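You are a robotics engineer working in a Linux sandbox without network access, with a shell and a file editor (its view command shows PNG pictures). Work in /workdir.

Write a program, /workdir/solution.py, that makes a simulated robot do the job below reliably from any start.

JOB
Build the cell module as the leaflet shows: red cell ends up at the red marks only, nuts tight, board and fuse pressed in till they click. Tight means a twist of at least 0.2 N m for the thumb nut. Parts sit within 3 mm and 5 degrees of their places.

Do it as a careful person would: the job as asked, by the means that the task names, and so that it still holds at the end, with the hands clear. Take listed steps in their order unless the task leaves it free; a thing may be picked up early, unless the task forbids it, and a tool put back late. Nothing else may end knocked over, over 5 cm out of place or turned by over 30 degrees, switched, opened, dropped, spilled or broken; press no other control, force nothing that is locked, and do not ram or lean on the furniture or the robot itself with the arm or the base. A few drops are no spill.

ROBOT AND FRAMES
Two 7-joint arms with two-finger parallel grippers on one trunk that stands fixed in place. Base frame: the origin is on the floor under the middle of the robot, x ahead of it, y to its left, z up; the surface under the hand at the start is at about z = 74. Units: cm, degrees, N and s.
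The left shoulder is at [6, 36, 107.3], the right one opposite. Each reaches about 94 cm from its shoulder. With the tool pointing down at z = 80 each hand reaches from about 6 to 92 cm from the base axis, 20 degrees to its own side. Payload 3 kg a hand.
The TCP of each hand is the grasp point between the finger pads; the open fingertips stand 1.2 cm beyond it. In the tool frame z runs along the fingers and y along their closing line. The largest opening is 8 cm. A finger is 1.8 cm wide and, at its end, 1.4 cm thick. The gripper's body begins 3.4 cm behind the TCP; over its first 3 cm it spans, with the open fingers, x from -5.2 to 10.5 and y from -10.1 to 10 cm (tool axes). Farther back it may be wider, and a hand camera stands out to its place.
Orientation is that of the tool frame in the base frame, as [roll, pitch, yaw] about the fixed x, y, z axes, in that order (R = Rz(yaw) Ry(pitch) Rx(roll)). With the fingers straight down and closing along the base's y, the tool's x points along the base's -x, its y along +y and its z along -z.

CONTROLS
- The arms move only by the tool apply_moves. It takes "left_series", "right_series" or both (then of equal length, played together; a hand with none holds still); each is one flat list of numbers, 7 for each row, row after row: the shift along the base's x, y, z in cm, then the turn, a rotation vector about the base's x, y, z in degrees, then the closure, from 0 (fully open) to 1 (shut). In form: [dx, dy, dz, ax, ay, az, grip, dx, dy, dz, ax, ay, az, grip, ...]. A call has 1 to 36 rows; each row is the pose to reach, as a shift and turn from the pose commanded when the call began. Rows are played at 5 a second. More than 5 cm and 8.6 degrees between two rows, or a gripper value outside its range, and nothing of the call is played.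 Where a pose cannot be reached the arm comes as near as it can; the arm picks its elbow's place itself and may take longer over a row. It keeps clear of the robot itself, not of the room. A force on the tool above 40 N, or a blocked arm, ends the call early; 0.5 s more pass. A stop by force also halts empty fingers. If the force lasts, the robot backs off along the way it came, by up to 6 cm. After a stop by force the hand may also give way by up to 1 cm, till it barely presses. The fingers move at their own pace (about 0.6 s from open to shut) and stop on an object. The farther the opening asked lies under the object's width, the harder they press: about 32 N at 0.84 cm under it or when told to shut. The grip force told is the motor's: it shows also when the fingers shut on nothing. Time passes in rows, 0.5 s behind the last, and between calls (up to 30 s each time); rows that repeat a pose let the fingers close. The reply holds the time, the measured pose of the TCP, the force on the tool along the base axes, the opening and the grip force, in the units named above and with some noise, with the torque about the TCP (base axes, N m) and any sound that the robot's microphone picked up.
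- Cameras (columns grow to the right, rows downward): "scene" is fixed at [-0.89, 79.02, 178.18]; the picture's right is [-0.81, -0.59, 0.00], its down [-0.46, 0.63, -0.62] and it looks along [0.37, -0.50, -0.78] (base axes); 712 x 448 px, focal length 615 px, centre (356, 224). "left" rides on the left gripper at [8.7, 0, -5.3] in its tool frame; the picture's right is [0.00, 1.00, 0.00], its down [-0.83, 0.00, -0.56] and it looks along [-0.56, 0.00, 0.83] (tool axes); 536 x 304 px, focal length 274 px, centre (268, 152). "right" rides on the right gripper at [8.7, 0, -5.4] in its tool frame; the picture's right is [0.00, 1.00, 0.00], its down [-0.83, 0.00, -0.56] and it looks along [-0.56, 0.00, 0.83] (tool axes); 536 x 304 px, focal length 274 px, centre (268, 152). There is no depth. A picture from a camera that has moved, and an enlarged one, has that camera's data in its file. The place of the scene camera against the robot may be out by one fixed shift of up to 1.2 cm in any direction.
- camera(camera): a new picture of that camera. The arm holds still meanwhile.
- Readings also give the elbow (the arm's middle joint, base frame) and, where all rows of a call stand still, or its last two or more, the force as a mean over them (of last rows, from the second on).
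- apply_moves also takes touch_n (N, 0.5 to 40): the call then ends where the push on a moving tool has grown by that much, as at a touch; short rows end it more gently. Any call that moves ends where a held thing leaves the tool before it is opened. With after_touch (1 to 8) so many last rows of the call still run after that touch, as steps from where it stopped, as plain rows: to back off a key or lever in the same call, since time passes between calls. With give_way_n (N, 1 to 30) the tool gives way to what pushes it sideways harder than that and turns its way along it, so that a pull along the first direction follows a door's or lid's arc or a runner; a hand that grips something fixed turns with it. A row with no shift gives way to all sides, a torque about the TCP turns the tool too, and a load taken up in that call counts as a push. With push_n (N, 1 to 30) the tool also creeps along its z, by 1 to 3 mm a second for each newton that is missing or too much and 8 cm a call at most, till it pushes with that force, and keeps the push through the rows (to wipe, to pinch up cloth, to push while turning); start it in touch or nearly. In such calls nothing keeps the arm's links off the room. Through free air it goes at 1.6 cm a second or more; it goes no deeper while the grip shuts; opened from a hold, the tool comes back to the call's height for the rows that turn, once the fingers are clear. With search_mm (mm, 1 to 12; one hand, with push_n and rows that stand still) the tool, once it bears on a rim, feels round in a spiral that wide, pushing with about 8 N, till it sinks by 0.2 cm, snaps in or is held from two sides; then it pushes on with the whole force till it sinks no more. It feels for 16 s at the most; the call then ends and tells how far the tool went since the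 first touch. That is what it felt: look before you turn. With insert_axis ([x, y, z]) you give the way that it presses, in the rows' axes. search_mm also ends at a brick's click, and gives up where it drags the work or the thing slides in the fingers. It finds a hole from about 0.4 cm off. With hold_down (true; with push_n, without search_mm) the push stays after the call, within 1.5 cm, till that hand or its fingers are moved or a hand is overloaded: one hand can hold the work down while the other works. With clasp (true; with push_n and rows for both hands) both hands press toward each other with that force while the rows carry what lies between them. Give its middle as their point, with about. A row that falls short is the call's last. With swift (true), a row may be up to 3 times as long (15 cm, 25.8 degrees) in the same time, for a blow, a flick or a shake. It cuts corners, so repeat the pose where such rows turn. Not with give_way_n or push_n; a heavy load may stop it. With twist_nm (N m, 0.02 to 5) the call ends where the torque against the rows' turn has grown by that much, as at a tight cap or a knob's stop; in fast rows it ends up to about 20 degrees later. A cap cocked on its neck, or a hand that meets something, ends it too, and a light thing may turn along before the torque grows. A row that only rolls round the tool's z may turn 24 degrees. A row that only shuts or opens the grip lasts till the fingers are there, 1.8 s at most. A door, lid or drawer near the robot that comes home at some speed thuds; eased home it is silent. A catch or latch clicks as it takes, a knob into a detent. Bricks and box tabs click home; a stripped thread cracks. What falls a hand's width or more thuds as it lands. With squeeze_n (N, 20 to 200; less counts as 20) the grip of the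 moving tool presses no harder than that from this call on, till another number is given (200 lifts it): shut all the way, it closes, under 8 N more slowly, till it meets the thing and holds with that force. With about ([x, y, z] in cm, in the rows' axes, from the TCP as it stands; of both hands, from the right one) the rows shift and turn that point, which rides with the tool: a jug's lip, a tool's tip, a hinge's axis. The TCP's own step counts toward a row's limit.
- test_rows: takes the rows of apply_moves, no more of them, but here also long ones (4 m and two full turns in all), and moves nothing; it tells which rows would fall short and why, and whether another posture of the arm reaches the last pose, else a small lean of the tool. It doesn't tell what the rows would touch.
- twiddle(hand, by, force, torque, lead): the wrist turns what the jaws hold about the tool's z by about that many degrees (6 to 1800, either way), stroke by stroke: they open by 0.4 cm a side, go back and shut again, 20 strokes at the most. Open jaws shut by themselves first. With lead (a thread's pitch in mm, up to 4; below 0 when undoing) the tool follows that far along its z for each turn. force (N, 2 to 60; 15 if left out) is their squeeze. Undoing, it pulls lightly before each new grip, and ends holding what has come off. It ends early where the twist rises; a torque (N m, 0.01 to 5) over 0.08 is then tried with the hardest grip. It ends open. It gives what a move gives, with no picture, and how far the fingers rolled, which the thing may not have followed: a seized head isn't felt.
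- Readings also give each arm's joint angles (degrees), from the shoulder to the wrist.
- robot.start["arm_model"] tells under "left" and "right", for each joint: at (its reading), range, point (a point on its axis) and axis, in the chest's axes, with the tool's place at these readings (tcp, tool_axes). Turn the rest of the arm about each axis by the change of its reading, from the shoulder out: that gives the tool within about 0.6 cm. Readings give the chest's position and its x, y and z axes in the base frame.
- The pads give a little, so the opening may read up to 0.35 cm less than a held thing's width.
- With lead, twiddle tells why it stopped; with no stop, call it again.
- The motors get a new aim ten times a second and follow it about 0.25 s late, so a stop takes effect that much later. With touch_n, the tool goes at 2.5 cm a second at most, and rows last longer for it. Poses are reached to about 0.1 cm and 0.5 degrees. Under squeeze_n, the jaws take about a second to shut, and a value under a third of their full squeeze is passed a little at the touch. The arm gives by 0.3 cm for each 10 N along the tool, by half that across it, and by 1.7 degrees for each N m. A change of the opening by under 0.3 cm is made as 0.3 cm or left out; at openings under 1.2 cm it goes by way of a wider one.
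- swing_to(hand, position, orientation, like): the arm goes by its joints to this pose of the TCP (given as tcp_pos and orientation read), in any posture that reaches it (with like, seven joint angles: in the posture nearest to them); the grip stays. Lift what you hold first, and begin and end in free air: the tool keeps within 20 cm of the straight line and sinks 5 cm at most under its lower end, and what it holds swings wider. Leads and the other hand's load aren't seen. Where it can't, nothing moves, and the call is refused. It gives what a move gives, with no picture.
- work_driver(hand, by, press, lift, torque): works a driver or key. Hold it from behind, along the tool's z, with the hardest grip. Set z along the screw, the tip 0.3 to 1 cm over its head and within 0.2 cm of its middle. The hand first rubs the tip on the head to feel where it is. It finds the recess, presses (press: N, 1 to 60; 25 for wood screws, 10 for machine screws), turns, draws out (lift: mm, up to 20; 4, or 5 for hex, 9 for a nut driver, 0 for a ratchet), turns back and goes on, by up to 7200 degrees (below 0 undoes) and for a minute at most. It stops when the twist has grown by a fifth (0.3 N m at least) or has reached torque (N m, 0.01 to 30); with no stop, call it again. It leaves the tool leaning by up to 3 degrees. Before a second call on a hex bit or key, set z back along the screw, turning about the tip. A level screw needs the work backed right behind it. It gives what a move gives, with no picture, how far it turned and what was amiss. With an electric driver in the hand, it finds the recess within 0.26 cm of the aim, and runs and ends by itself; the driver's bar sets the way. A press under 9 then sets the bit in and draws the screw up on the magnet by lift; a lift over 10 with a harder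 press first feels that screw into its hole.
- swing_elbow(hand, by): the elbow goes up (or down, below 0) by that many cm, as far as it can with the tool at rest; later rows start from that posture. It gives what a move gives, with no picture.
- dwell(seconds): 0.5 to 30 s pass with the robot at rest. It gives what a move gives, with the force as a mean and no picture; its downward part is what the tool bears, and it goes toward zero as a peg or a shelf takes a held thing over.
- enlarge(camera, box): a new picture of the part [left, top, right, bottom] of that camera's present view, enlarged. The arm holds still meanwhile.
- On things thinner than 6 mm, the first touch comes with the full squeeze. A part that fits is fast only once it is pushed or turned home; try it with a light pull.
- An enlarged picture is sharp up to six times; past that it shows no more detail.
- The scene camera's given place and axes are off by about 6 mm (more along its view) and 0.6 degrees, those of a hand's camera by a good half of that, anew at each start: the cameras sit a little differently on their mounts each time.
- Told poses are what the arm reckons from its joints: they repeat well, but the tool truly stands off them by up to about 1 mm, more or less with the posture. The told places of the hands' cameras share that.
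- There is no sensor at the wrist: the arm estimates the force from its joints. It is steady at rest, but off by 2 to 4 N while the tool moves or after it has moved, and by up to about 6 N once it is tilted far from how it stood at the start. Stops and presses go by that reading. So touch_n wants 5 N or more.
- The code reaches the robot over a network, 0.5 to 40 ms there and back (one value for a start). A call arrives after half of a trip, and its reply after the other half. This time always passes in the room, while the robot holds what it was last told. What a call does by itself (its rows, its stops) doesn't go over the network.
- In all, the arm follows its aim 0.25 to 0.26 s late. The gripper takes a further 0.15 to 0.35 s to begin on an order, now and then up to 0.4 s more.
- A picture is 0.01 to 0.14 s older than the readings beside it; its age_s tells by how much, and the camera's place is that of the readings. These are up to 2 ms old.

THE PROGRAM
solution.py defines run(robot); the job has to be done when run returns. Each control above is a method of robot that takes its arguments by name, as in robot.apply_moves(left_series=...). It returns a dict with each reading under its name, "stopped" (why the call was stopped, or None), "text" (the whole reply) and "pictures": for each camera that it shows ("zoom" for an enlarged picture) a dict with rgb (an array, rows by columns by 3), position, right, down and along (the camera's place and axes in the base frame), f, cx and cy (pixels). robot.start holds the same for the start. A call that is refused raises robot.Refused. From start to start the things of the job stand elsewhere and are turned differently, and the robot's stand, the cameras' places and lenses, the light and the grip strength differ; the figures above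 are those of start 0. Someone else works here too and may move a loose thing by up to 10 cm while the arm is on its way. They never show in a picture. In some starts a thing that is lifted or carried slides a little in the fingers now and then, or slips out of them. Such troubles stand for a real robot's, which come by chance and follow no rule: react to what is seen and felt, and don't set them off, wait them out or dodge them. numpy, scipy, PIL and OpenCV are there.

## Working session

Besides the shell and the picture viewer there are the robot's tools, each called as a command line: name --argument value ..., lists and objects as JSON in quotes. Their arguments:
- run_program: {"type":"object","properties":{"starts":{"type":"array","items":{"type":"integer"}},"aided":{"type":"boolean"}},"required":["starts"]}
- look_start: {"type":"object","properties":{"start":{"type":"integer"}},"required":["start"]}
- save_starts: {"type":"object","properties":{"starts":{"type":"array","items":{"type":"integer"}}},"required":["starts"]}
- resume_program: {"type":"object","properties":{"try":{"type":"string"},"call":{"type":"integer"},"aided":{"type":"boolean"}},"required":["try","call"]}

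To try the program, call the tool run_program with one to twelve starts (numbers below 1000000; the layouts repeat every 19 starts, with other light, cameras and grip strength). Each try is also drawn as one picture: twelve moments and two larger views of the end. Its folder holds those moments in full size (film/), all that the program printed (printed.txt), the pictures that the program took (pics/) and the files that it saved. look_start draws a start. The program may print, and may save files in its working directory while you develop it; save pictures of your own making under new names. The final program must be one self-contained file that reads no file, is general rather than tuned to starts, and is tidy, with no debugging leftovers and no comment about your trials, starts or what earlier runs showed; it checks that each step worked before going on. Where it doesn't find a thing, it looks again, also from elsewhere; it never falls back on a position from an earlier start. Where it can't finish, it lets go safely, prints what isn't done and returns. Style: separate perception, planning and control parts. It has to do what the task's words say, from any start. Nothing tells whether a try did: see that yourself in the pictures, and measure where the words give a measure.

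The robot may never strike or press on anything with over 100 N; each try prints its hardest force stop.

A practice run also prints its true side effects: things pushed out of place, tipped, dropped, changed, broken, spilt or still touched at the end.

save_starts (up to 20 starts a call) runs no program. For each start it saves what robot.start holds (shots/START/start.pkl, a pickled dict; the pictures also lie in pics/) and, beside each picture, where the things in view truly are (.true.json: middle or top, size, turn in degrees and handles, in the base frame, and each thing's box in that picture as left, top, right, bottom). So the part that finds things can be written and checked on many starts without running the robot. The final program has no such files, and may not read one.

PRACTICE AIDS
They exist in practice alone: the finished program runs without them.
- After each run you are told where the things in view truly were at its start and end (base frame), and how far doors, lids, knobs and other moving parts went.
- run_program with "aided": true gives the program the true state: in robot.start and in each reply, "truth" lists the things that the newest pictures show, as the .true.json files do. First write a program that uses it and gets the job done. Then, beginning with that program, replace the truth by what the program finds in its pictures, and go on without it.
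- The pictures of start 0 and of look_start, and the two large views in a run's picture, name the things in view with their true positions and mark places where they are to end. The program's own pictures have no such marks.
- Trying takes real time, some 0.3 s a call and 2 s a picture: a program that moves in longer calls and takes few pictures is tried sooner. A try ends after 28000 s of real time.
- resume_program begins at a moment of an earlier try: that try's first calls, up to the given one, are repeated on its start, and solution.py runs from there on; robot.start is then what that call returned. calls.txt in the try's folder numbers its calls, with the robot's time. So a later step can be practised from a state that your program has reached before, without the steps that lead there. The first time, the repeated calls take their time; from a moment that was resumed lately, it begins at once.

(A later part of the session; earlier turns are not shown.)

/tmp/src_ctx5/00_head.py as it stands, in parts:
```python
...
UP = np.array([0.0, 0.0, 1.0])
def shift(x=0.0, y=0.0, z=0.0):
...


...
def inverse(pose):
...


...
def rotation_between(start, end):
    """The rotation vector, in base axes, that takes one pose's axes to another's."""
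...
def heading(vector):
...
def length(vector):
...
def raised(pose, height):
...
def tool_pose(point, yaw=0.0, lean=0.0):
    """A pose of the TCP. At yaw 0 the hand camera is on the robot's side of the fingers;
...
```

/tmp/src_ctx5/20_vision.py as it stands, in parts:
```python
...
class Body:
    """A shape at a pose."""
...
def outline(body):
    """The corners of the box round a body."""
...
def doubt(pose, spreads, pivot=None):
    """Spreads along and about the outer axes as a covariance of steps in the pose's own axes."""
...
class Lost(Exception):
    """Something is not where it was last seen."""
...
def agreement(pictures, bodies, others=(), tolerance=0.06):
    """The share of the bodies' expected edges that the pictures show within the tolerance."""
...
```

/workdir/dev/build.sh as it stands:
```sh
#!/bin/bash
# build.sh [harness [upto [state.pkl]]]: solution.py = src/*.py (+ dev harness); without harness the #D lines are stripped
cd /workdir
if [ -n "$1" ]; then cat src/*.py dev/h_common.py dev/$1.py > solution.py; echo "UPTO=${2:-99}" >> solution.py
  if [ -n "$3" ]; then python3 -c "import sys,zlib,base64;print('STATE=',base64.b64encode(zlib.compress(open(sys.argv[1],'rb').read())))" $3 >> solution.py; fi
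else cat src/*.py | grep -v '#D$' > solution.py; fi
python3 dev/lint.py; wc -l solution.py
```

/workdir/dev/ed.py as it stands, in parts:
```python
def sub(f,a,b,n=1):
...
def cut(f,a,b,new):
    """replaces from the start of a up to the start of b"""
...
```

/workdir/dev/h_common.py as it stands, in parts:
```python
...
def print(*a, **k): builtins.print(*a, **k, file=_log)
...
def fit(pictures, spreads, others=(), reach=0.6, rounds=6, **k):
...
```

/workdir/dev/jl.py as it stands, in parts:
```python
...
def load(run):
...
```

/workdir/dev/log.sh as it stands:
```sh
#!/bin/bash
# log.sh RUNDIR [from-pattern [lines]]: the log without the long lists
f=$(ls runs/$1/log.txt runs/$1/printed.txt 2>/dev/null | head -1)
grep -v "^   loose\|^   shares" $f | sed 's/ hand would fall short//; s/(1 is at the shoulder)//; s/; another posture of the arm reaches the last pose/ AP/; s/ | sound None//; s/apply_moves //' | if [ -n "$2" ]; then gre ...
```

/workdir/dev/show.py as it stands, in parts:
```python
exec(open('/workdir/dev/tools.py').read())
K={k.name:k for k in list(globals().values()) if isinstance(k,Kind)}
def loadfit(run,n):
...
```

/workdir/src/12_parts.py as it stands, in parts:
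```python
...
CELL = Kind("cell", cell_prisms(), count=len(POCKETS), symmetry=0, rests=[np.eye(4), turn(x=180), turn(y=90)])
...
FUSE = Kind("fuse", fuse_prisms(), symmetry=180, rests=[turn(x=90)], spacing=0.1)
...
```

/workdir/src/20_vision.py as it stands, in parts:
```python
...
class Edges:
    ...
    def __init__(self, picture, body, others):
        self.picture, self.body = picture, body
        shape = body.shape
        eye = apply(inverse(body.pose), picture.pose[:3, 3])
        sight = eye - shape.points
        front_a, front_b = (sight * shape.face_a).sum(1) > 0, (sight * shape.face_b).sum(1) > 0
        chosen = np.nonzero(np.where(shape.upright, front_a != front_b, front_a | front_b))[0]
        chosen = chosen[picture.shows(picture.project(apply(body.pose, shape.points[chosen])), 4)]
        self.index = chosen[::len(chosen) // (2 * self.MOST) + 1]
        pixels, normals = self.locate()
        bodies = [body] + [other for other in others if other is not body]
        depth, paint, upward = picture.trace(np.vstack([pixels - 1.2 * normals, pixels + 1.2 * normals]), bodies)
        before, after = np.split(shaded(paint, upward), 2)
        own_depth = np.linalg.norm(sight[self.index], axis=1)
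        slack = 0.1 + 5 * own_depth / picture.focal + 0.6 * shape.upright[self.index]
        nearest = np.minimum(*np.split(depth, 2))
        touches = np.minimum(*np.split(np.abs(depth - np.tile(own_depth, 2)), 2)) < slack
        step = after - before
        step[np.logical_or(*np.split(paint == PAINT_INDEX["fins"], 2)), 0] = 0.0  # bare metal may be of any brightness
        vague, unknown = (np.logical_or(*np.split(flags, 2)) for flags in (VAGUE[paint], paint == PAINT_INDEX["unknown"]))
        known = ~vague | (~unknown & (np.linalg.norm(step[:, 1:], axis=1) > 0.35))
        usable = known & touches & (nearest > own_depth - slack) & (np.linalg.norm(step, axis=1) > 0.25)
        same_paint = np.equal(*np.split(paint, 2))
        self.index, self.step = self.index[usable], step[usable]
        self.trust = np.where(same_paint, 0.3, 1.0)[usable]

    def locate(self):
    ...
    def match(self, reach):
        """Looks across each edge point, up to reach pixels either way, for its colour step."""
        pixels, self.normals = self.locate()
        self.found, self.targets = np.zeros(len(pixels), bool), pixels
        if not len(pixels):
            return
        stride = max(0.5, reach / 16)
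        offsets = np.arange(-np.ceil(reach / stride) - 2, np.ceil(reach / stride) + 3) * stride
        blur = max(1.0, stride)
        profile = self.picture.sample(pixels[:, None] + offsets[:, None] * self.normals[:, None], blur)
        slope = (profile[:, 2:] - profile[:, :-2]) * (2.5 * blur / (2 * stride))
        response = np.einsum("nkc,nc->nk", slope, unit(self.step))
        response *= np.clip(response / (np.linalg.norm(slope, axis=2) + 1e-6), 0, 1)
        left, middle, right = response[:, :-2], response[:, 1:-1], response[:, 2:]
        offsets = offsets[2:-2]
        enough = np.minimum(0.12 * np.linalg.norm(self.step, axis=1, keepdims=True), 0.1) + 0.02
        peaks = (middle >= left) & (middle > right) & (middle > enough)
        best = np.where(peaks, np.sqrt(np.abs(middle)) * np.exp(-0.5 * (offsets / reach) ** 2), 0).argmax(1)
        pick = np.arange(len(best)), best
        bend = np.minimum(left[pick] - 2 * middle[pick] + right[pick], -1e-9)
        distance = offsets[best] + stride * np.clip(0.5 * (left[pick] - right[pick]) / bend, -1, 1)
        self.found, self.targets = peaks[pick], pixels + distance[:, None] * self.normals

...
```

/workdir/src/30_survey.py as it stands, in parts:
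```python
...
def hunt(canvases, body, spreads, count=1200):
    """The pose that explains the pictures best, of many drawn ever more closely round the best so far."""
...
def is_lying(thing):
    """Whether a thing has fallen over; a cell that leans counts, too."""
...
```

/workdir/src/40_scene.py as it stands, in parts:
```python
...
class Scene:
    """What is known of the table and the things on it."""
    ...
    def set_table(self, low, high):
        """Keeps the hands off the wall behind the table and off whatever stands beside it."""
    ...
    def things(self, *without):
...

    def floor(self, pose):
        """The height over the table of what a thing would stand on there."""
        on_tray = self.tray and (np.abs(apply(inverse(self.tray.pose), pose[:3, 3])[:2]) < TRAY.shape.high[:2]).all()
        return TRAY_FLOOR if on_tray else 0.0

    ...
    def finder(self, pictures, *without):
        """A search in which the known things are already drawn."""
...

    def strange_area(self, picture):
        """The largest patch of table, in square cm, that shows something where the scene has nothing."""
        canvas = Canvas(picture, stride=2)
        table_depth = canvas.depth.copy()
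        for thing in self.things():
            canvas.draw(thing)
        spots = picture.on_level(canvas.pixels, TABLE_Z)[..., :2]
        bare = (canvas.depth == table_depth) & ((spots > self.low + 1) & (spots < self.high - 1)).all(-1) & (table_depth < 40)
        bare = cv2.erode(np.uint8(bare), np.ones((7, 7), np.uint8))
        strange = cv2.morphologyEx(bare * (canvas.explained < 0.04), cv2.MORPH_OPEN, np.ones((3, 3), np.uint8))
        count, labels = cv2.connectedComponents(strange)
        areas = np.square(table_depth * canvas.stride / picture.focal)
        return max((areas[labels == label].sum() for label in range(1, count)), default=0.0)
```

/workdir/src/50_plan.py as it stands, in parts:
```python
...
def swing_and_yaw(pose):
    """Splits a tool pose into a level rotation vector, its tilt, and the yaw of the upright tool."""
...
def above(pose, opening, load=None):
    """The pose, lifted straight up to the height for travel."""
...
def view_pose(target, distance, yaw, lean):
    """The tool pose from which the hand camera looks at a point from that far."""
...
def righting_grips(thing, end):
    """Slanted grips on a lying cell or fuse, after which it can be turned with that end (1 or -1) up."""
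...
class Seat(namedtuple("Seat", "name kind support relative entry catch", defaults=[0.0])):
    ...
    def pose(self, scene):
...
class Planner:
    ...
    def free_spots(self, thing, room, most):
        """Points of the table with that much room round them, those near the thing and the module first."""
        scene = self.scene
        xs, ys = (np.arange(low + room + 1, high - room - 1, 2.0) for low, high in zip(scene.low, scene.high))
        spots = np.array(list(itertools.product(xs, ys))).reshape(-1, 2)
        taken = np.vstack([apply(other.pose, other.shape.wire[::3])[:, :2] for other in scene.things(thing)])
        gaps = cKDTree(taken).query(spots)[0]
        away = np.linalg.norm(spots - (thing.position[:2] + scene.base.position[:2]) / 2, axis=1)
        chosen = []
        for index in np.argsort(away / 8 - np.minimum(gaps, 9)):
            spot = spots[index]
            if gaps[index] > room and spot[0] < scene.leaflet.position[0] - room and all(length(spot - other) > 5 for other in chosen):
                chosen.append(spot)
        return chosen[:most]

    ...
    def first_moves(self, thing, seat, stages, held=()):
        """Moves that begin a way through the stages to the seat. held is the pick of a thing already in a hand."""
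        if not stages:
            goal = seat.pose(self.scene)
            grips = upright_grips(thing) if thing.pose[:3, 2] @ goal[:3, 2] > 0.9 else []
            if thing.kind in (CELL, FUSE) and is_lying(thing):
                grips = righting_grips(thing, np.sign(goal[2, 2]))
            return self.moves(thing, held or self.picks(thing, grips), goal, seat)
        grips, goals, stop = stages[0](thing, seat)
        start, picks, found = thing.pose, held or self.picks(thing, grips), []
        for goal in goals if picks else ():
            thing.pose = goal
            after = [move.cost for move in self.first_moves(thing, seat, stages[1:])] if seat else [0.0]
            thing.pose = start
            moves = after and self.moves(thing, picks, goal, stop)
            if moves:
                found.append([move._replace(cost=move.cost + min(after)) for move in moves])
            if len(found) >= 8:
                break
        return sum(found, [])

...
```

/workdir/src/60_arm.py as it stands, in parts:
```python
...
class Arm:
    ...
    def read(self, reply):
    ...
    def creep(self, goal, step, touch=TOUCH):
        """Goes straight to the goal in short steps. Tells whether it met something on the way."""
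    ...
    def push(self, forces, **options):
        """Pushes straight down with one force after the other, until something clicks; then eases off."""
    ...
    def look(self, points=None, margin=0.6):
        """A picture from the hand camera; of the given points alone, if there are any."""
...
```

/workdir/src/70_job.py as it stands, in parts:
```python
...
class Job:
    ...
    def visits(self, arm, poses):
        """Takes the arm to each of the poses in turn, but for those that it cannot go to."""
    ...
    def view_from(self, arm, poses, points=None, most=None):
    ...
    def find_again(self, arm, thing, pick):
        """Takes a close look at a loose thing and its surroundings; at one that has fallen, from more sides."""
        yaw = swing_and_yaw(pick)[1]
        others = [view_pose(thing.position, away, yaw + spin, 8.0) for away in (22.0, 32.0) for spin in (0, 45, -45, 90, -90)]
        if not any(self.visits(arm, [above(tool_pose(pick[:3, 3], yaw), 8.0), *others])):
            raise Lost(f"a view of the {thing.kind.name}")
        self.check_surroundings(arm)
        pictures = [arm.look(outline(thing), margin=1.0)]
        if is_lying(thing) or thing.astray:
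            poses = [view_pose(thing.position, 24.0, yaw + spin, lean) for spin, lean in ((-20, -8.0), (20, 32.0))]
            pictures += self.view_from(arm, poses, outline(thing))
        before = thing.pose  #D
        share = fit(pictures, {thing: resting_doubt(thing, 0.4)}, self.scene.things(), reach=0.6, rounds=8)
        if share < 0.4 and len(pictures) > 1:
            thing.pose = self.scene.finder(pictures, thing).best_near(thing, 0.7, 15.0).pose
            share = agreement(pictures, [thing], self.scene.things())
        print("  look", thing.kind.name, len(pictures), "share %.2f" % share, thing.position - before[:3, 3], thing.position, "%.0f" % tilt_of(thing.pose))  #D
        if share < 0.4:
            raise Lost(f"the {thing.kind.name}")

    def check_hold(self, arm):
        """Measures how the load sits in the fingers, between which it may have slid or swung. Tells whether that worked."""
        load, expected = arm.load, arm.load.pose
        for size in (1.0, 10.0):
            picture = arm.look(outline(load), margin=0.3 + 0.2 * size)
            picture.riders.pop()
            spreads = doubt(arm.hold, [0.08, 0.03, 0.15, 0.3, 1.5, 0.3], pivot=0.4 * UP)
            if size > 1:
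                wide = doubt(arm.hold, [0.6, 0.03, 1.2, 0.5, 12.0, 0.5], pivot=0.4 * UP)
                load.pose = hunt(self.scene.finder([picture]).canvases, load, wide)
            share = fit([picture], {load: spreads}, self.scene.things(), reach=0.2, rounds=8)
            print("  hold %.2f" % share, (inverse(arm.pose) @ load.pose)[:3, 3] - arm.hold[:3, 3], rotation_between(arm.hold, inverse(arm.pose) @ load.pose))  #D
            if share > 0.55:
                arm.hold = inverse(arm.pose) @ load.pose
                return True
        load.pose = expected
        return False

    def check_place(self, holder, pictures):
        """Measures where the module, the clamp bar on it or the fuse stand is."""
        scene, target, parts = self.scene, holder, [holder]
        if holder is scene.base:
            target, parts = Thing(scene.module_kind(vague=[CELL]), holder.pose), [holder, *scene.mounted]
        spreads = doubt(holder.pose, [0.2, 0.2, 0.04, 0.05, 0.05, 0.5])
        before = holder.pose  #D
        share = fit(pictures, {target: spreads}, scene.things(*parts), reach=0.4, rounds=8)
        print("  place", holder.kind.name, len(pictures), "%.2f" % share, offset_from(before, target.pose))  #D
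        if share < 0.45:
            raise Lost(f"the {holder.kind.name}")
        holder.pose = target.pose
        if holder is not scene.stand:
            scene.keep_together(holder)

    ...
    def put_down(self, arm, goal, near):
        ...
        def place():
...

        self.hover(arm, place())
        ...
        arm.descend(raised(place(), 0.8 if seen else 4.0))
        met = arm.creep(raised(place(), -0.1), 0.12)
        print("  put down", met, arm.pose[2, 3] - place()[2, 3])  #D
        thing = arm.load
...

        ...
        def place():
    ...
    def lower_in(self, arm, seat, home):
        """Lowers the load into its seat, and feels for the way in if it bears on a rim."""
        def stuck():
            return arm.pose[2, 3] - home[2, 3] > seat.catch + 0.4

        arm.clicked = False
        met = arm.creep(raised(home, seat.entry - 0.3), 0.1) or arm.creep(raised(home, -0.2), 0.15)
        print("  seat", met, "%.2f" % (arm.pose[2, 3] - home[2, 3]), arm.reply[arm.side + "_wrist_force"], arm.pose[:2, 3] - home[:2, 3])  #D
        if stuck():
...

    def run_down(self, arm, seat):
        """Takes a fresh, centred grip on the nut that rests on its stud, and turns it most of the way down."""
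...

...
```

```bash
cd /workdir; W=150 dev/log.sh 047_start20 "== 19" 40; W=150 dev/log.sh 047_start28 "\[26\]" 8;  W=150 dev/log.sh 047_start32 "\[26\]" 8; W=150 dev/log.sh 047_start32 "\[58\]" 8; python3 -c "
import json,glob;print(json.dumps(json.load(open(glob.glob('shots/0/pics/*scene*.true.json')[0])))[:900])"
```

```text
== 19  fuse call 1018 real 1614
  strange 0.0  [114]  look fuse 3 share 0.94 [ 0.03 -0.02 -0.1 ] [ 68.89 -40.46  74.43] 93
  gripped right 2.82 [0. 0. 1.] (2, 2.9, 180, 0, 0, 0, 0.0, 0.0) [-0.02  0.05  0.02]
  [115]  hold 0.68 [-0.01 -0.    0.04] [ 0.21  2.02 -0.12]
  strange 0.0   call 1042 STOP stopped in row 7 (right hand): touch
  put down True -0.05993787429459019
== 19  fuse call 1044 real 1630
  strange 0.0  [116]  look fuse 2 share 0.90 [ 0.02  0.11 -0.02] [ 54.02 -24.89  74.41] 91
  gripped left 2.82 [0.  0.  1.8] (2, 2.9, 0, 50, 0.0, 0.0, 0.0, 0.0) [ 0.01 -0.03 -0.03]
  [117]  place clamp bar 2 0.81 [ 0.06  0.04 -0.05 -0.    0.02  0.12]
  [118]  hold 0.75 [ 0.14 -0.   -0.06] [ 0.06  0.02 -0.05]
   call 1074 STOP stopped in row 5 (left hand): touch
  seat True 0.48 [-1.7, -0.5, 3.8] [0.06 0.02]
   push 18.0 False [53.76  6.54 86.74] [-2.5, 1.8, 17.4] 
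   call 1076 STOP  | sound snap
   push 24.0 True [53.77  6.53 86.31] [-5.2, 2.3, 26.0] 
   unwind left [-115.7, 0.5, 98.8, 112.2, -0.3, 67.8, -16.8]
  [26]  place base 1 0.93 [ 0.01 -0.02  0.   -0.    0.    0.  ]
  [27]  hold 0.58 [-0.05  0.01 -0.02] [-0.02 -0.38  0.  ]
  [28]  place base 1 0.95 [-0.02  0.03  0.02 -0.   -0.   -0.04]
  seat False -0.01 [4.5, 0.8, 2.9] [ 0.03 -0.04]
  [29]  inspect 1 0.74 [-0.   -0.11  0.05 -0.83  0.29 -0.02]
== 5  cell 2 of the long row call 180 real 317
  strange 0.0  [30]  look cell 1 share 0.85 [-0.04  0.04 -0.01] [59.32  7.84 77.89] 180
  gripped left 2.05 [ 0.   0.  -3.4] (None, 2.08, -75, 0.0, 0.0, 0.0, 0.0, 0.0) [ 0.02 -0.01 -0.02]
  [31]  place base 1 0.92 [ 0.04 -0.04  0.   -0.    0.    0.03]
  [26]  place base 1 0.97 [-0.06  0.01  0.01 -0.    0.    0.03]
  [27]  hold 0.74 [ 0.02  0.02 -0.05] [-0.24 -0.44 -0.01]
  [28]  place base 1 0.98 [ 0.05 -0.01 -0.01 -0.    0.   -0.04]
   call 173 STOP stopped in row 9 (left hand): touch
  seat True 0.01 [-0.5, -0.7, -0.1] [0.01 0.01]
  [29]  inspect 1 0.96 [ 0.09  0.01  0.04 -0.26  0.28 -0.03]
== 5  cell 2 of the long row call 176 real 280
  strange 0.0  [30]  look cell 1 share 0.84 [ 0.04  0.02 -0.01] [51.13 25.92 77.9 ] 180
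  gripped left 2.02 [ 0.   0.  -3.4] (None, 2.08, -135, 0.0, 0.0, 0.0, 0.0, 0.0) [ 0.05 -0.   -0.05]
  [58]  hold 0.50 [ 0.   -0.02  0.  ] [ 0.03  0.14 -0.  ]
  [59]  hold 0.95 [ 0.67 -0.02 -1.09] [ 0.25 -1.78 -1.06]
  [60]  place base 1 0.88 [ 0.01 -0.01  0.   -0.   -0.    0.04]
   call 355 STOP stopped in row 9 (left hand): touch
  seat True 0.12 [-0.8, 0.0, 0.3] [ 0.04 -0.02]
  [61]  inspect 1 0.85 [-0.1   0.04  0.06  0.26 -0.14  0.01]
== 11  cell 2 of the short row call 358 real 465
  strange 0.0  [62]  look cell 1 share 0.84 [ 0.07 -0.03 -0.  ] [46.07 17.9  77.9 ] 180
  gripped left 2.02 [ 0.   0.  -3.4] (None, 2.08, 0, 0.0, 0.0, 0.0, 0.0, 0.0) [ 0.05 -0.04  0.02]
{"time_s": 0.0, "things": [{"name": "battery base", "centre": [49.6, 2.6, 79.4], "size": [23.2, 9.2, 10.8], "yaw": -89.0, "tilt": 0, "foot_top_z": [74.0, 84.8], "box": [326, 140, 414, 241]}, {"name": "battery cell", "centre": [46.5, 31.2, 77.9], "size": [2.1, 2.1, 7.0], "yaw": 103.0, "tilt": 0, "foot_top_z": [74.4, 81.4], "box": [294, 269, 307, 297]}, {"name": "battery cell", "centre": [37.7, 25.0, 77.9], "size": [2.1, 2.1, 7.0], "yaw": 150.0, "tilt": 180, "foot_top_z": [74.4, 81.4], "box": [350, 270, 361, 298]}, {"name": "battery cell", "centre": [52.3, 28.4, 77.9], "size": [2.1, 2.1, 7.0], "yaw": -163.0, "tilt": 0, "foot_top_z": [74.4, 81.4], "box": [280, 246, 294, 273]}, {"name": "battery cell", "centre": [41.7, 30.0, 77.9], "size": [2.1, 2.1, 7.0], "yaw": -116.0, "tilt": 180, "foot_top_z": [74.4, 81.4], "box": [318, 278, 330, 306]}, {"name": "battery cell", "centre": [30.2, 31.5, 77.
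```

```bash
cd /workdir; cat > /tmp/e2.py <<'EOF'
import sys;sys.path.insert(0,'/workdir/dev')
from ed import *
sub('40','''    def strange_area(self''','''    def fit_held(self, picture, load, tool, widely):
        """Fits a thing between the fingers of the tool, and gives the agreement. To search widely is to
        try what it may have slid or swung to as well; the farther that is, the better it has to fit."""
        def fit_from(pose):
            load.pose = pose
            spreads = doubt(inverse(tool) @ pose, [0.08, 0.03, 0.15, 0.3, 1.5, 0.3], pivot=0.4 * UP)
            share = fit([picture], {load: spreads}, self.things(), reach=0.2, rounds=8)
            return share - 0.12 * length(load.position - expected[:3, 3]), load.pose

        expected, starts = load.pose, [load.pose]
        if widely:
            slid = [shift(*tool[:3, :3] @ [x, 0.0, z]) @ expected for x in np.arange(-1.25, 1.3, 0.25) for z in np.arange(-0.5, 1.3, 0.25)]
            starts += sorted(slid, key=lambda pose: -agreement([picture], [Body(load.shape, pose)], self.things(), 0.1))[:5]
            wide = doubt(inverse(tool) @ expected, [0.6, 0.03, 1.2, 0.5, 12.0, 0.5], pivot=0.4 * UP)
            starts.append(hunt(self.finder([picture]).canvases, load, wide))
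        share, load.pose = max(map(fit_from, starts), key=lambda result: result[0])
        return share

    def strange_area(self''')
cut('70','        load, expected = arm.load, arm.load.pose','    def check_place','''        load = arm.load
        for widely, margin, enough in ((False, 0.5, 0.55), (True, 2.0, 0.42)):
            picture = arm.look(outline(load), margin)
            picture.riders.pop()
            share = self.scene.fit_held(picture, load, arm.pose, widely)
            print("  hold %.2f" % share, (inverse(arm.pose) @ load.pose)[:3, 3] - arm.hold[:3, 3], rotation_between(arm.hold, inverse(arm.pose) @ load.pose))  #D
            if share > enough:
                arm.hold = inverse(arm.pose) @ load.pose
                return True
            load.pose = arm.pose @ arm.hold
        return False

''')
# polarity-free edges in front of the room
sub('20','''        self.index, self.step = self.index[usable], step[usable]
''','''        self.index, self.step = self.index[usable], step[usable]
        self.before_room = (np.maximum(*np.split(depth, 2)) > 4 * own_depth + 30)[usable]  # which is of any colour
''')
sub('20','''        left, middle, right = response''','''        response[self.before_room] = np.linalg.norm(slope[self.before_room], axis=2)
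        left, middle, right = response''')
EOF
python3 /tmp/e2.py
cat > /tmp/s2.py <<'EOF'
exec(open('/workdir/dev/show.py').read().split("if __name__")[0])
import re
for f in sorted(glob.glob('/workdir/runs/04[27]*/log.txt')):
    run=f.split('/')[-2];prev=None
    for l in open(f):
        m=re.search(r'\[(\d+)\]  hold ([\d.]+)',l)
        if not m: continue
        n=int(m[1]);second=prev==n-1;prev=n
        if not second: continue
        d0=loadfit(run,n-1)
        pics,free,oth,d=loadfit(run,n);p=pics[0];tool=p.riders[0].pose;load=free[0];load.pose=d0[3]['free'][0][1];hold=inverse(tool)@load.pose
        S=Scene();S.set_table(np.array([25,-50.]),np.array([90,50.]));S.loose=oth
        t=time.time();s0=S.fit_held(d0[0][0],load,tool,False);load.pose=tool@hold;s=S.fit_held(p,load,tool,True);now=inverse(tool)@load.pose
        print(run[9:],n,load.kind.name,'%.2f -> %.2f'%(s0,s),now[:3,3]-hold[:3,3],'%.1f'%rotation_between(hold,now)[1],'%.1fs'%(time.time()-t))
EOF
python3 /tmp/s2.py
```

```text
7 4 nut 0.41 -> 0.95 [ 0.193 -0.001  0.208] 1.7 1.9s
20 107 board 0.14 -> 0.75 [-0.375 -0.003  0.074] 2.8 1.4s
20 111 board 0.34 -> 0.70 [0.013 0.    0.494] -0.6 2.8s
24 83 clamp bar 0.47 -> 0.81 [0.795 0.017 0.344] -1.0 1.0s
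25 98 fuse 0.09 -> 0.16 [-0.505 -0.     0.231] -0.1 1.0s
25 102 fuse 0.98 -> 0.97 [0.056 0.017 0.087] 0.5 1.4s
31 8 cell 0.41 -> 0.87 [ 0.187 -0.058  0.419] -1.2 1.0s
31 102 board 0.16 -> 0.44 [0.308 0.055 0.482] -2.1 1.7s
32 59 cell 0.50 -> 0.85 [ 0.165 -0.02  -0.468] 2.3 1.4s
32 98 board 0.00 -> 0.18 [-0.509  0.    -0.296] 0.0 1.8s
33 84 clamp bar 0.11 -> 0.80 [-0.036  0.01   0.312] -0.9 2.3s
33 101 board 0.46 -> 0.48 [-0.017 -0.005  0.012] 0.2 1.8s
33 108 fuse 0.41 -> 0.69 [-0.996 -0.004  0.773] 0.5 2.9s
36 67 cell 0.29 -> 0.35 [ 0.17   0.047 -0.178] 28.4 0.9s
36 100 board 0.40 -> 0.72 [-0.025 -0.002  0.002] -0.1 1.7s
36 107 fuse 0.51 -> 0.77 [-0.019 -0.001 -0.073] 0.0 2.5s
36 108 fuse 0.87 -> 0.00 [ 0.  0. -0.] 0.0 0.7s
```

```bash
cd /workdir; cat > /tmp/e3.py <<'EOF'
import sys;sys.path.insert(0,'/workdir/dev')
from ed import *
sub('70','''        yaw = swing_and_yaw(pick)[1]
        others = [view_pose(thing.position, away, yaw + spin, 8.0) for away in (22.0, 32.0) for spin in (0, 45, -45, 90, -90)]
        if not any(self.visits(arm, [above(tool_pose(pick[:3, 3], yaw), 8.0), *others])):
''','''        yaw, outward = swing_and_yaw(pick)[1], heading(thing.position - arm.reach.shoulder)
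        others = [view_pose(thing.position, away, yaw + spin, 8.0) for away in (22.0, 32.0) for spin in (0, 45, -45, 90, -90)]
        from_afar = [view_pose(thing.position, away, outward + spin, -15.0) for away in (24.0, 32.0) for spin in (-20, 20)]
        if not any(self.visits(arm, [above(tool_pose(pick[:3, 3], yaw), 8.0), *others, *from_afar])):
''')
sub('70','''            pictures += self.view_from(arm, poses, outline(thing))
''','''            pictures += self.view_from(arm, poses + from_afar[::-1], outline(thing), most=2)
''')
cut('70','''        def stuck():''','''    def run_down''','''        def height():
            return arm.pose[2, 3] - home[2, 3] - seat.catch

        arm.clicked = False
        met = arm.creep(raised(home, seat.entry - 0.3), 0.1) or arm.creep(raised(home, -0.2), 0.15)
        print("  seat", met, "%.2f" % (arm.pose[2, 3] - home[2, 3]), arm.reply[arm.side + "_wrist_force"], arm.pose[:2, 3] - home[:2, 3])  #D
        if height() > 0.4:
            arm.push([10.0], search_mm=3.0)
            print("  felt", "%.2f" % (arm.pose[2, 3] - home[2, 3]), arm.reply[arm.side + "_wrist_force"], arm.pose[:2, 3] - home[:2, 3])  #D
        if not arm.clicked and (abs(height()) > 0.4 or length(arm.pose[:2, 3] - home[:2, 3]) > 0.55):
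            raise Lost(f"the seat of the {seat.name}")

''')
sub('70','''        met = arm.creep(raised(home, seat.entry - 0.3), 0.1) or arm.creep(raised(home, -0.2), 0.15)
''','''        if not arm.creep(raised(home, seat.entry - 0.3), 0.1):
            arm.creep(raised(home, -0.2), 0.15)
''')
sub('70','''print("  seat", met, "%.2f"''','''print("  seat", bool(arm.reply["stopped"]), "%.2f"''')
sub('70','''        met = arm.creep(raised(place(), -0.1), 0.12)
        print("  put down", met,''','''        arm.creep(raised(place(), -0.1), 0.12)
        print("  put down", bool(arm.reply["stopped"]),''')
sub('50','''            if thing.kind in (CELL, FUSE) and is_lying(thing):
                grips = righting_grips(thing, np.sign(goal[2, 2]))
''','''            if thing.kind in (CELL, FUSE) and is_lying(thing):
                grips = righting_grips(thing, np.sign(goal[2, 2]))[:1 if thing.kind is FUSE else None]
''')
sub('50','''        for index in np.argsort(away / 8 - np.minimum(gaps, 9)):''','''        for index in np.argsort(away / 8 - np.minimum(gaps, 9) + 2 * scene.brink(spots)):''')
sub('50','''                found.append([move._replace(cost=move.cost + min(after)) for move in moves])''','''                found.append([move._replace(cost=move.cost + min(after) + self.scene.brink(goal[:2, 3])) for move in moves])''')
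sub('40','''    def floor(self, pose):''','''    def brink(self, spots):
        """Grows from 0 for spots of the table that are far from its open edges."""
        inside = np.minimum(np.min(spots - self.low, axis=-1), self.high[1] - spots[..., 1])
        return np.maximum(14.0 - inside, 0.0) ** 2 / 16

    def floor(self, pose):''')
EOF
python3 /tmp/e3.py; dev/build.sh; cat dev/h3.py; cat dev/sum.sh
```

```text
2203 solution.py
def run(robot):
    robot,job,done=begin(robot);print=builtins.print
    def truth(a,nut):
        b=np.array(a.window(outline(nut),0.2));c=(b[:2]+b[2:])/2;robot.enlarge(camera=a.side,box=[*(c-[16,9]),*(c+[16,9])]);T=[t for t in robot.last['truth'] if 'nut' in str(t.get('name',t))]
        t=dict(min(T,key=lambda t:length(np.array(t['centre'])-nut.position)));B=[t for t in robot.last['truth'] if 'bar' in t['name'] or 'base' in t['name']]
        t['yaw']-=B[0]['yaw'] if B else 0;return t
    nut=job.scene.mounted_of(NUT)[0]
    a=job.reach_for(nut,WIDTHS[NUT]+1.4);mid=a.pose;t=[truth(a,nut)];print(t[0]['centre'],t[0]['yaw'])
    def rep(tag,f,n=3):
        out=[]
        for _ in range(n):
            x=f();a.set_opening(3.9);a.follow([raised(mid,max(0,a.pose[2,3]-mid[2,3]))]);a.follow([mid]);u=truth(a,nut);out.append((round(wrap(t[0]['yaw']-u['yaw']),1),x));t[0]=u
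        print(tag,out,t[0]['centre'])
    M=lambda:a.reply[a.side+'_moment'][2]
    def decay():
        a.follow([mid@turn(z=-48)]);a.set_opening(0.)
        a.play([mid@turn(z=k) for k in range(-44,49,4)]);ms=[(a.reply['time_s'],M())]
        for _ in range(5): a.call('dwell',seconds=0.5);ms.append((a.reply['time_s'],M()))
        a.set_opening(3.9);a.call('dwell',seconds=2.);return [(round(x-ms[0][0],1),round(m-M(),2)) for x,m in ms]
    def onbar():
        a.follow([mid@turn(z=-24)]);a.creep(raised(a.pose,-1.),0.1);z=a.pose[2,3]-mid[2,3]
        a.play([a.pose]*8,push_n=30.);a.set_opening(0.);p=a.pose;f=a.reply[a.side+'_wrist_force'][2],a.opening
        a.play([p@turn(z=k) for k in range(4,50,4)],push_n=30.);a.set_opening(3.9);a.play([raised(a.pose,1.2)]*3);return float(round(z,2)),f
    def top():
        up=raised(mid,1.6);a.follow([up,up@turn(z=-24)]);a.set_opening(2.1);a.creep(raised(a.pose,-1.),0.1);z=a.pose[2,3]-mid[2,3]
        a.play([a.pose]*8,push_n=30.);p=a.pose;m=M()
        a.play([p@turn(z=k) for k in range(4,50,4)],push_n=30.);m=M()-m;f=a.reply[a.side+'_wrist_force'][2];a.play([raised(a.pose,1.5)]*3);return round(m,3),f,float(round(z,2))
    rep('decay',decay,4);rep('top',top,4);rep('onbar',onbar,4)
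    a.withdraw()
#!/bin/bash
# sum.sh RUN: the setbacks of each start
cd /workdir; for d in runs/$1_*; do f=$d/log.txt; [ -f $f ] || f=$d/printed.txt; awk -v d=$d '/^== [0-9]/{cur=$0} /Looking again|Could not/{c=cur; sub(/ real.*/,"",c); sub(/call/,"|",c); print d, c, "|", $0}' $f | sed 's/runs\/[0-9]*_start//; s/Looking again for//; s/  */ /g' | cut -c1-150; done | awk -F'|' '{k=$1 $3; if(k==p){n++} else {if(p!="")print q, (n>1?"x"n:""); n=1; p=k; q=$0}} END{print q, (n>1?"x"n:"")}'
```

```bash
cd /workdir; dev/build.sh h2
```

```text
UNDEFINED PRE in run 2288
2308 solution.py
```

run_program --starts '[21,31,33,35,37,38,39,40]' --aided true

```text
start 21: the program ran to its end; ended at 1392 s after 943 calls; force stops 0; side effects: none; picture: runs/048_start21/film.png
truly, at the start (base frame, cm): battery base middle [51.4, -8.0, 79.4], turned -101.0 degrees; battery cell middle [41.4, 29.4, 77.5], turned -93.0 degrees; battery cell middle [42.5, 15.0, 77.9], turned 137.0 degrees; battery cell middle [64.1, 13.7, 75.0], turned -93.0 degrees; battery cell middle [47.5, 19.0, 77.9], turned -129.0 degrees; battery cell middle [35.9, 18.7, 77.5], turned -23.0 degrees; battery cell middle [52.5, 11.0, 77.9], turned -35.0 degrees; battery cell middle [47.5, 11.0, 77.9], turned 12.0 degrees; battery cell middle [69.0, 15.6, 77.5], turned 140.0 degrees; battery cell middle [42.5, 11.0, 77.9], turned 106.0 degrees; battery cell middle [63.9, 19.2, 77.5], turned -60.0 degrees; battery cell middle [47.5, 15.0, 77.9], turned -160.0 degrees; battery cell middle [42.5, 19.0, 77.9], turned -113.0 degrees; battery cell middle [52.5, 23.0, 77.9], turned -66.0 degrees; long contact strip middle [38.8, -32.7, 74.7], turned 76.0 degrees; short contact strip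 middle [45.7, -37.0, 74.7], turned 91.0 degrees
truly, at the end (base frame, cm): battery base middle [51.4, -8.0, 79.4], turned -101.0 degrees; battery cell middle [52.7, -10.8, 78.2], turned -134.0 degrees; battery cell middle [49.4, -7.7, 78.2], turned 126.0 degrees; battery cell middle [54.8, -1.1, 78.2], turned -89.0 degrees; battery cell middle [52.3, -13.2, 78.2], turned -155.0 degrees; battery cell middle [50.9, -0.4, 78.2], turned -44.0 degrees; battery cell middle [50.3, -2.8, 78.2], turned -46.0 degrees; battery cell middle [49.0, -10.1, 78.2], turned 1.0 degrees; battery cell middle [53.8, -5.9, 78.2], turned 107.0 degrees; battery cell middle [48.4, -12.6, 78.2], turned 95.0 degrees; battery cell middle [50.0, -5.3, 78.2], turned -85.0 degrees; battery cell middle [54.3, -3.5, 78.2], turned -171.0 degrees; battery cell middle [48.1, -14.9, 78.2], turned -139.0 degrees; battery cell middle [53.3, -8.5, 78.2], turned -92.0 degrees; long contact strip middle [40.9, -27.0, 74.7], turned 79.0 degrees; short contact strip middle [53.5, -7.2, 81.8], turned 79.0 degrees
END call 943 real 956 recoveries 7 ['orange strip']

start 31: the program ran to its end; ended at 1394 s after 810 calls; force stops 0; side effects: none; picture: runs/048_start31/film.png
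truly, at the start (base frame, cm): battery base middle [64.8, -13.6, 79.4], turned -95.0 degrees; battery cell middle [63.3, 14.4, 77.9], turned 87.0 degrees; battery cell middle [53.1, 10.8, 77.9], turned 134.0 degrees; battery cell middle [68.1, 10.1, 77.9], turned -179.0 degrees; battery cell middle [58.3, 14.6, 77.9], turned -132.0 degrees; battery cell middle [52.7, 26.7, 77.5], turned -144.0 degrees; battery cell middle [62.9, 6.4, 77.9], turned -38.0 degrees; battery cell middle [57.9, 6.6, 77.9], turned 9.0 degrees; battery cell middle [73.1, 26.4, 77.5], turned -113.0 degrees; battery cell middle [53.0, 6.8, 77.9], turned 103.0 degrees; battery cell middle [69.8, 0.0, 75.5], turned -150.0 degrees; battery cell middle [58.1, 10.6, 77.9], turned -163.0 degrees; battery cell middle [48.3, 19.5, 77.5], turned -33.0 degrees; battery cell middle [63.5, 18.4, 77.9], turned -69.0 degrees; long contact strip middle [45.2, -42.6, 74.7], turned -81.0 degrees; short contact strip middle [46.3, -24.8, 74.7], turned 134.0 degrees
truly, at the end (base frame, cm): battery base middle [64.9, -13.6, 79.4], turned -95.0 degrees; battery cell middle [63.6, -6.1, 78.2], turned 97.0 degrees; battery cell middle [62.8, -15.9, 78.2], turned 162.0 degrees; battery cell middle [62.6, -18.4, 78.2], turned -57.0 degrees; battery cell middle [62.4, -20.9, 78.2], turned -11.0 degrees; battery cell middle [63.4, -8.5, 78.2], turned 98.0 degrees; battery cell middle [63.0, -13.5, 78.2], turned 177.0 degrees; battery cell middle [63.2, -11.0, 78.2], turned -53.0 degrees; battery cell middle [67.3, -8.8, 78.2], turned -89.0 degrees; long contact strip middle [63.0, -13.5, 81.9], turned -94.0 degrees; short contact strip middle [67.0, -12.5, 81.8], turned 85.0 degrees; clamp bar middle [65.0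, -13.5, 83.6], turned -95.0 degrees; thumb nut middle [64.1, -23.8, 84.1], turned -177.0 degrees; thumb nut middle [65.7, -3.5, 84.2], turned 68.0 degrees; protection board middle [65.1, -11.6, 84.4], turned -95.0 degrees; fuse middle [64.6, -19.1, 85.1], turned -95.0 degrees
END call 810 real 897 recoveries 0 []

start 33: the program ran to its end; ended at 1409 s after 838 calls; force stops 0; side effects: none; picture: runs/048_start33/film.png
truly, at the start (base frame, cm): battery base middle [46.4, -4.3, 79.4], turned -86.0 degrees; battery cell middle [49.9, 34.9, 77.5], turned 118.0 degrees; battery cell middle [37.5, 20.0, 77.9], turned 137.0 degrees; battery cell middle [52.5, 20.0, 77.9], turned -176.0 degrees; battery cell middle [42.5, 24.0, 77.9], turned -129.0 degrees; battery cell middle [47.5, 16.0, 77.9], turned -35.0 degrees; battery cell middle [34.3, 9.2, 77.5], turned 30.0 degrees; battery cell middle [61.9, 30.5, 77.5], turned -41.0 degrees; battery cell middle [37.5, 16.0, 77.9], turned 106.0 degrees; battery cell middle [60.9, 25.3, 77.5], turned -74.0 degrees; battery cell middle [42.5, 20.0, 77.9], turned -160.0 degrees; battery cell middle [37.5, 24.0, 77.9], turned -113.0 degrees; battery cell middle [47.5, 28.0, 77.9], turned -66.0 degrees; long contact strip middle [32.4, -33.7, 74.7], turned -94.0 degrees; short contact strip middle [41.3, -30.1, 74.7], turned -93.0 degrees; clamp bar middle [47.7, -33.1, 75.0], turned -89.0 degrees
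truly, at the end (base frame, cm): battery base middle [46.5, -4.4, 79.4], turned -86.0 degrees; battery cell middle [45.1, -12.0, 78.2], turned 158.0 degrees; battery cell middle [44.3, 0.4, 78.2], turned -155.0 degrees; battery cell middle [47.9, 3.1, 78.2], turned 150.0 degrees; battery cell middle [44.6, -4.5, 78.2], turned -61.0 degrees; battery cell middle [44.0, 2.9, 78.2], turned 35.0 degrees; battery cell middle [44.4, -2.1, 78.2], turned -82.0 degrees; battery cell middle [44.8, -7.0, 78.2], turned -115.0 degrees; battery cell middle [45.0, -9.5, 78.2], turned 174.0 degrees; battery cell middle [48.9, -9.2, 78.2], turned -107.0 degrees; long contact strip middle [44.6, -4.5, 81.8], turned -86.0 degrees; short contact strip middle [48.4, -3.0, 81.8], turned -86.0 degrees; clamp bar middle [46.6, -4.3, 83.6], turned -86.0 degrees; thumb nut middle [47.3, -14.6, 84.1], turned -128.0 degrees; thumb nut middle [45.8, 5.8, 84.1], turned 9.0 degrees; protection board middle [46.4, -2.3, 84.4], turned -86.0 degrees
END call 838 real 955 recoveries 2 []

start 35: the program ran to its end; ended at 1445 s after 851 calls; force stops 1, the hardest at 40 N; side effects: none; picture: runs/048_start35/film.png
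truly, at the start (base frame, cm): battery base middle [66.4, -16.7, 79.4], turned -87.0 degrees; battery cell middle [62.5, 14.0, 77.9], turned 90.0 degrees; battery cell middle [52.5, 10.0, 77.9], turned 137.0 degrees; battery cell middle [67.5, 10.0, 77.9], turned -176.0 degrees; battery cell middle [57.5, 14.0, 77.9], turned -129.0 degrees; battery cell middle [52.9, 25.4, 77.5], turned 99.0 degrees; battery cell middle [62.5, 6.0, 77.9], turned -35.0 degrees; battery cell middle [61.1, -0.2, 77.5], turned -100.0 degrees; battery cell middle [67.5, 18.0, 77.9], turned 59.0 degrees; battery cell middle [52.5, 6.0, 77.9], turned 106.0 degrees; battery cell middle [68.1, 0.5, 77.5], turned 157.0 degrees; battery cell middle [57.5, 10.0, 77.9], turned -160.0 degrees; battery cell middle [43.4, 3.1, 77.5], turned 102.0 degrees; battery cell middle [62.5, 18.0, 77.9], turned -66.0 degrees; long contact strip middle [44.4, -34.1, 74.7], turned -73.0 degrees; short contact strip middle [51.2, -54.9, 74.7], turned 110.0 degrees
truly, at the end (base frame, cm): battery base middle [66.4, -16.8, 79.4], turned -87.0 degrees; battery cell middle [64.2, -12.0, 78.2], turned 110.0 degrees; battery cell middle [64.1, -9.5, 78.2], turned 172.0 degrees; battery cell middle [64.5, -16.9, 78.2], turned -48.0 degrees; battery cell middle [64.9, -24.3, 78.2], turned -126.0 degrees; battery cell middle [68.0, -9.3, 78.2], turned 32.0 degrees; battery cell middle [64.7, -21.8, 78.2], turned 80.0 degrees; battery cell middle [64.6, -19.5, 78.2], turned 129.0 degrees; battery cell middle [64.4, -14.5, 78.2], turned 75.0 degrees; long contact strip middle [64.5, -16.9, 81.9], turned -87.0 degrees; short contact strip middle [68.3, -15.5, 81.8], turned 93.0 degrees; clamp bar middle [66.5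, -16.8, 83.6], turned -87.0 degrees; thumb nut middle [65.9, -6.6, 84.2], turned -173.0 degrees; thumb nut middle [67.0, -27.0, 84.1], turned 147.0 degrees; protection board middle [66.4, -14.9, 84.4], turned -87.0 degrees; fuse middle [66.8, -22.4, 85.1], turned -87.0 degrees
END call 851 real 938 recoveries 2 []

start 37: the program ran to its end; ended at 1434 s after 832 calls; force stops 0; side effects: none; picture: runs/048_start37/film.png
truly, at the start (base frame, cm): battery base middle [63.2, -8.7, 79.4], turned -85.0 degrees; battery cell middle [64.3, 18.8, 77.9], turned 91.0 degrees; battery cell middle [54.3, 14.7, 77.9], turned 138.0 degrees; battery cell middle [69.3, 14.9, 77.9], turned -175.0 degrees; battery cell middle [59.3, 18.8, 77.9], turned -128.0 degrees; battery cell middle [46.6, 20.5, 77.5], turned 85.0 degrees; battery cell middle [64.4, 10.8, 77.9], turned -34.0 degrees; battery cell middle [59.1, 4.3, 75.5], turned 177.0 degrees; battery cell middle [82.7, 25.1, 77.5], turned 118.0 degrees; battery cell middle [54.4, 10.7, 77.9], turned 107.0 degrees; battery cell middle [78.7, 16.0, 77.5], turned -112.0 degrees; battery cell middle [59.3, 14.8, 77.9], turned -159.0 degrees; battery cell middle [54.3, 18.7, 77.9], turned -112.0 degrees; battery cell middle [64.2, 22.8, 77.9], turned -65.0 degrees; long contact strip middle [49.0, -30.6, 74.7], turned -173.0 degrees; short contact strip middle [47.5, -42.8, 74.7], turned 92.0 degrees
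truly, at the end (base frame, cm): battery base middle [63.5, -8.7, 79.4], turned -85.0 degrees; battery cell middle [61.8, -11.4, 78.2], turned 65.0 degrees; battery cell middle [61.1, -4.0, 78.2], turned 128.0 degrees; battery cell middle [62.2, -16.4, 78.2], turned 160.0 degrees; battery cell middle [65.9, -13.5, 78.2], turned -154.0 degrees; battery cell middle [60.9, -1.5, 78.2], turned 75.0 degrees; battery cell middle [61.6, -8.9, 78.2], turned -45.0 degrees; battery cell middle [65.3, -6.1, 78.2], turned -13.0 degrees; battery cell middle [65.7, -11.1, 78.2], turned 92.0 degrees; battery cell middle [62.0, -13.8, 78.2], turned 97.0 degrees; battery cell middle [64.8, -1.1, 78.2], turned -94.0 degrees; battery cell middle [65.0, -3.6, 78.2], turned -168.0 degrees; battery cell middle [61.4, -6.5, 78.2], turned -138.0 degrees; battery cell middle [65.5, -8.6, 78.2], turned -90.0 degrees; long contact strip middle [61.6, -8.9, 81.9], turned -85.0 degrees; short contact strip middle [65.4, -7.3, 81.8], turned 95.0 degrees
END call 832 real 983 recoveries 0 []

start 38: the program ran to its end; ended at 1762 s after 1096 calls; force stops 0; side effects: none; picture: runs/048_start38/film.png
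truly, at the start (base frame, cm): battery base middle [49.6, 2.6, 79.4], turned -89.0 degrees; battery cell middle [46.6, 31.2, 77.9], turned 103.0 degrees; battery cell middle [37.7, 25.0, 77.9], turned 150.0 degrees; battery cell middle [52.3, 28.4, 77.9], turned -163.0 degrees; battery cell middle [41.7, 30.0, 77.9], turned -116.0 degrees; battery cell middle [30.2, 31.5, 77.5], turned -127.0 degrees; battery cell middle [48.4, 23.4, 77.9], turned -22.0 degrees; battery cell middle [36.3, 12.3, 77.5], turned -6.0 degrees; battery cell middle [50.5, 36.2, 77.9], turned 72.0 degrees; battery cell middle [38.6, 21.1, 77.9], turned 119.0 degrees; battery cell middle [54.9, 17.2, 75.0], turned -169.0 degrees; battery cell middle [42.6, 26.1, 77.9], turned -147.0 degrees; battery cell middle [36.8, 28.9, 77.9], turned -100.0 degrees; battery cell middle [45.7, 35.0, 77.9], turned -53.0 degrees; long contact strip middle [30.3, -1.8, 74.7], turned -97.0 degrees; short contact strip middle [34.2, -21.5, 74.7], turned -88.0 degrees
truly, at the end (base frame, cm): battery base middle [49.6, 2.7, 79.4], turned -90.0 degrees; battery cell middle [47.7, 5.2, 78.2], turned 73.0 degrees; battery cell middle [47.7, -4.8, 78.2], turned 167.0 degrees; battery cell middle [47.7, -2.3, 78.2], turned -53.0 degrees; battery cell middle [47.7, 0.2, 78.2], turned -6.0 degrees; battery cell middle [47.6, 10.1, 78.2], turned 57.0 degrees; battery cell middle [47.6, 7.6, 78.2], turned 103.0 degrees; battery cell middle [51.5, 10.1, 78.2], turned 162.0 degrees; battery cell middle [47.7, 2.6, 78.2], turned -177.0 degrees; long contact strip middle [47.7, 2.7, 81.8], turned -90.0 degrees; short contact strip middle [51.6, 3.9, 81.8], turned -90.0 degrees; clamp bar middle [49.7, 2.7, 83.6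], turned -90.0 degrees; thumb nut middle [49.6, -7.5, 84.1], turned -117.0 degrees; thumb nut middle [49.6, 12.9, 84.1], turned 22.0 degrees; protection board middle [49.7, 4.7, 84.4], turned -89.0 degrees; fuse middle [49.8, -2.9, 85.0], turned -90.0 degrees
END call 1096 real 1145 recoveries 5 []

start 39: the program ran to its end; ended at 1425 s after 844 calls; force stops 0; side effects: none; picture: runs/048_start39/film.png
truly, at the start (base frame, cm): battery base middle [54.0, 0.0, 79.4], turned 91.0 degrees; battery cell middle [57.5, 29.0, 77.9], turned 90.0 degrees; battery cell middle [47.5, 25.0, 77.9], turned 137.0 degrees; battery cell middle [62.5, 25.0, 77.9], turned -176.0 degrees; battery cell middle [52.5, 29.0, 77.9], turned -129.0 degrees; battery cell middle [59.1, 43.3, 77.5], turned -158.0 degrees; battery cell middle [57.5, 21.0, 77.9], turned -35.0 degrees; battery cell middle [52.5, 21.0, 77.9], turned 12.0 degrees; battery cell middle [53.5, 43.3, 77.5], turned -65.0 degrees; battery cell middle [47.5, 21.0, 77.9], turned 106.0 degrees; battery cell middle [75.6, 25.3, 77.5], turned 111.0 degrees; battery cell middle [52.5, 25.0, 77.9], turned -160.0 degrees; battery cell middle [39.1, 20.3, 77.5], turned 106.0 degrees; battery cell middle [57.5, 33.0, 77.9], turned -66.0 degrees; long contact strip middle [42.2, -10.5, 74.7], turned -109.0 degrees; short contact strip middle [48.1, -30.3, 74.7], turned 67.0 degrees
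truly, at the end (base frame, cm): battery base middle [53.8, 0.0, 79.4], turned 91.0 degrees; battery cell middle [55.7, 4.9, 78.2], turned 123.0 degrees; battery cell middle [51.9, -0.1, 78.2], turned -158.0 degrees; battery cell middle [51.9, -2.6, 78.2], turned 159.0 degrees; battery cell middle [52.0, -5.1, 78.2], turned -72.0 degrees; battery cell middle [52.0, -7.5, 78.2], turned -124.0 degrees; battery cell middle [51.8, 2.4, 78.2], turned 80.0 degrees; battery cell middle [55.6, 7.4, 78.2], turned 108.0 degrees; battery cell middle [51.8, 4.9, 78.2], turned -95.0 degrees; long contact strip middle [55.8, 0.0, 81.9], turned 91.0 degrees; short contact strip middle [51.9, -1.3, 81.8], turned 91.0 degrees; clamp bar middle [53.8, -0.1, 83.6], turned 91.0 degrees; thumb nut middle [53.7, 10.2, 84.1], turned 48.0 degrees; thumb nut middle [54.0, -10.2, 84.1], turned -126.0 degrees; protection board middle [53.8, -2.1, 84.4], turned 91.0 degrees; fuse middle [53.6, 5.5, 85.1], turned 89.0 degrees
END call 844 real 939 recoveries 1 []

start 40: the program ran to its end; ended at 1418 s after 847 calls; force stops 0; side effects: none; picture: runs/048_start40/film.png
truly, at the start (base frame, cm): battery base middle [51.4, -8.0, 79.4], turned -101.0 degrees; battery cell middle [41.4, 29.4, 77.5], turned -93.0 degrees; battery cell middle [42.5, 15.0, 77.9], turned 137.0 degrees; battery cell middle [64.1, 13.7, 75.0], turned -93.0 degrees; battery cell middle [47.5, 19.0, 77.9], turned -129.0 degrees; battery cell middle [35.9, 18.7, 77.5], turned -23.0 degrees; battery cell middle [52.5, 11.0, 77.9], turned -35.0 degrees; battery cell middle [47.5, 11.0, 77.9], turned 12.0 degrees; battery cell middle [69.0, 15.6, 77.5], turned 140.0 degrees; battery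 cell middle [42.5, 11.0, 77.9], turned 106.0 degrees; battery cell middle [63.9, 19.2, 77.5], turned -60.0 degrees; battery cell middle [47.5, 15.0, 77.9], turned -160.0 degrees; battery cell middle [42.5, 19.0, 77.9], turned -113.0 degrees; battery cell middle [52.5, 23.0, 77.9], turned -66.0 degrees; long contact strip middle [38.8, -32.7, 74.7], turned 76.0 degrees; short contact strip middle [45.7, -37.0, 74.7], turned 91.0 degrees
truly, at the end (base frame, cm): battery base middle [51.3, -8.0, 79.4], turned -102.0 degrees; battery cell middle [52.8, -10.7, 78.2], turned -135.0 degrees; battery cell middle [49.4, -7.6, 78.2], turned 126.0 degrees; battery cell middle [54.7, -1.1, 78.2], turned -91.0 degrees; battery cell middle [52.2, -13.2, 78.2], turned -156.0 degrees; battery cell middle [51.0, -0.3, 78.2], turned -35.0 degrees; battery cell middle [50.4, -2.7, 78.2], turned -46.0 degrees; battery cell middle [49.0, -10.0, 78.2], turned 0.0 degrees; battery cell middle [53.8, -5.9, 78.2], turned 151.0 degrees; battery cell middle [48.4, -12.5, 78.2], turned 94.0 degrees; battery cell middle [50.0, -5.1, 78.2], turned -86.0 degrees; battery cell middle [54.3, -3.5, 78.2], turned -172.0 degrees; battery cell middle [47.9, -14.9, 78.2], turned -140.0 degrees; battery cell middle [53.2, -8.4, 78.2], turned -93.0 degrees; long contact strip middle [49.5, -7.6, 81.9], turned -102.0 degrees; short contact strip middle [53.5, -7.1, 81.8], turned 78.0 degrees
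END call 847 real 921 recoveries 0 []
```

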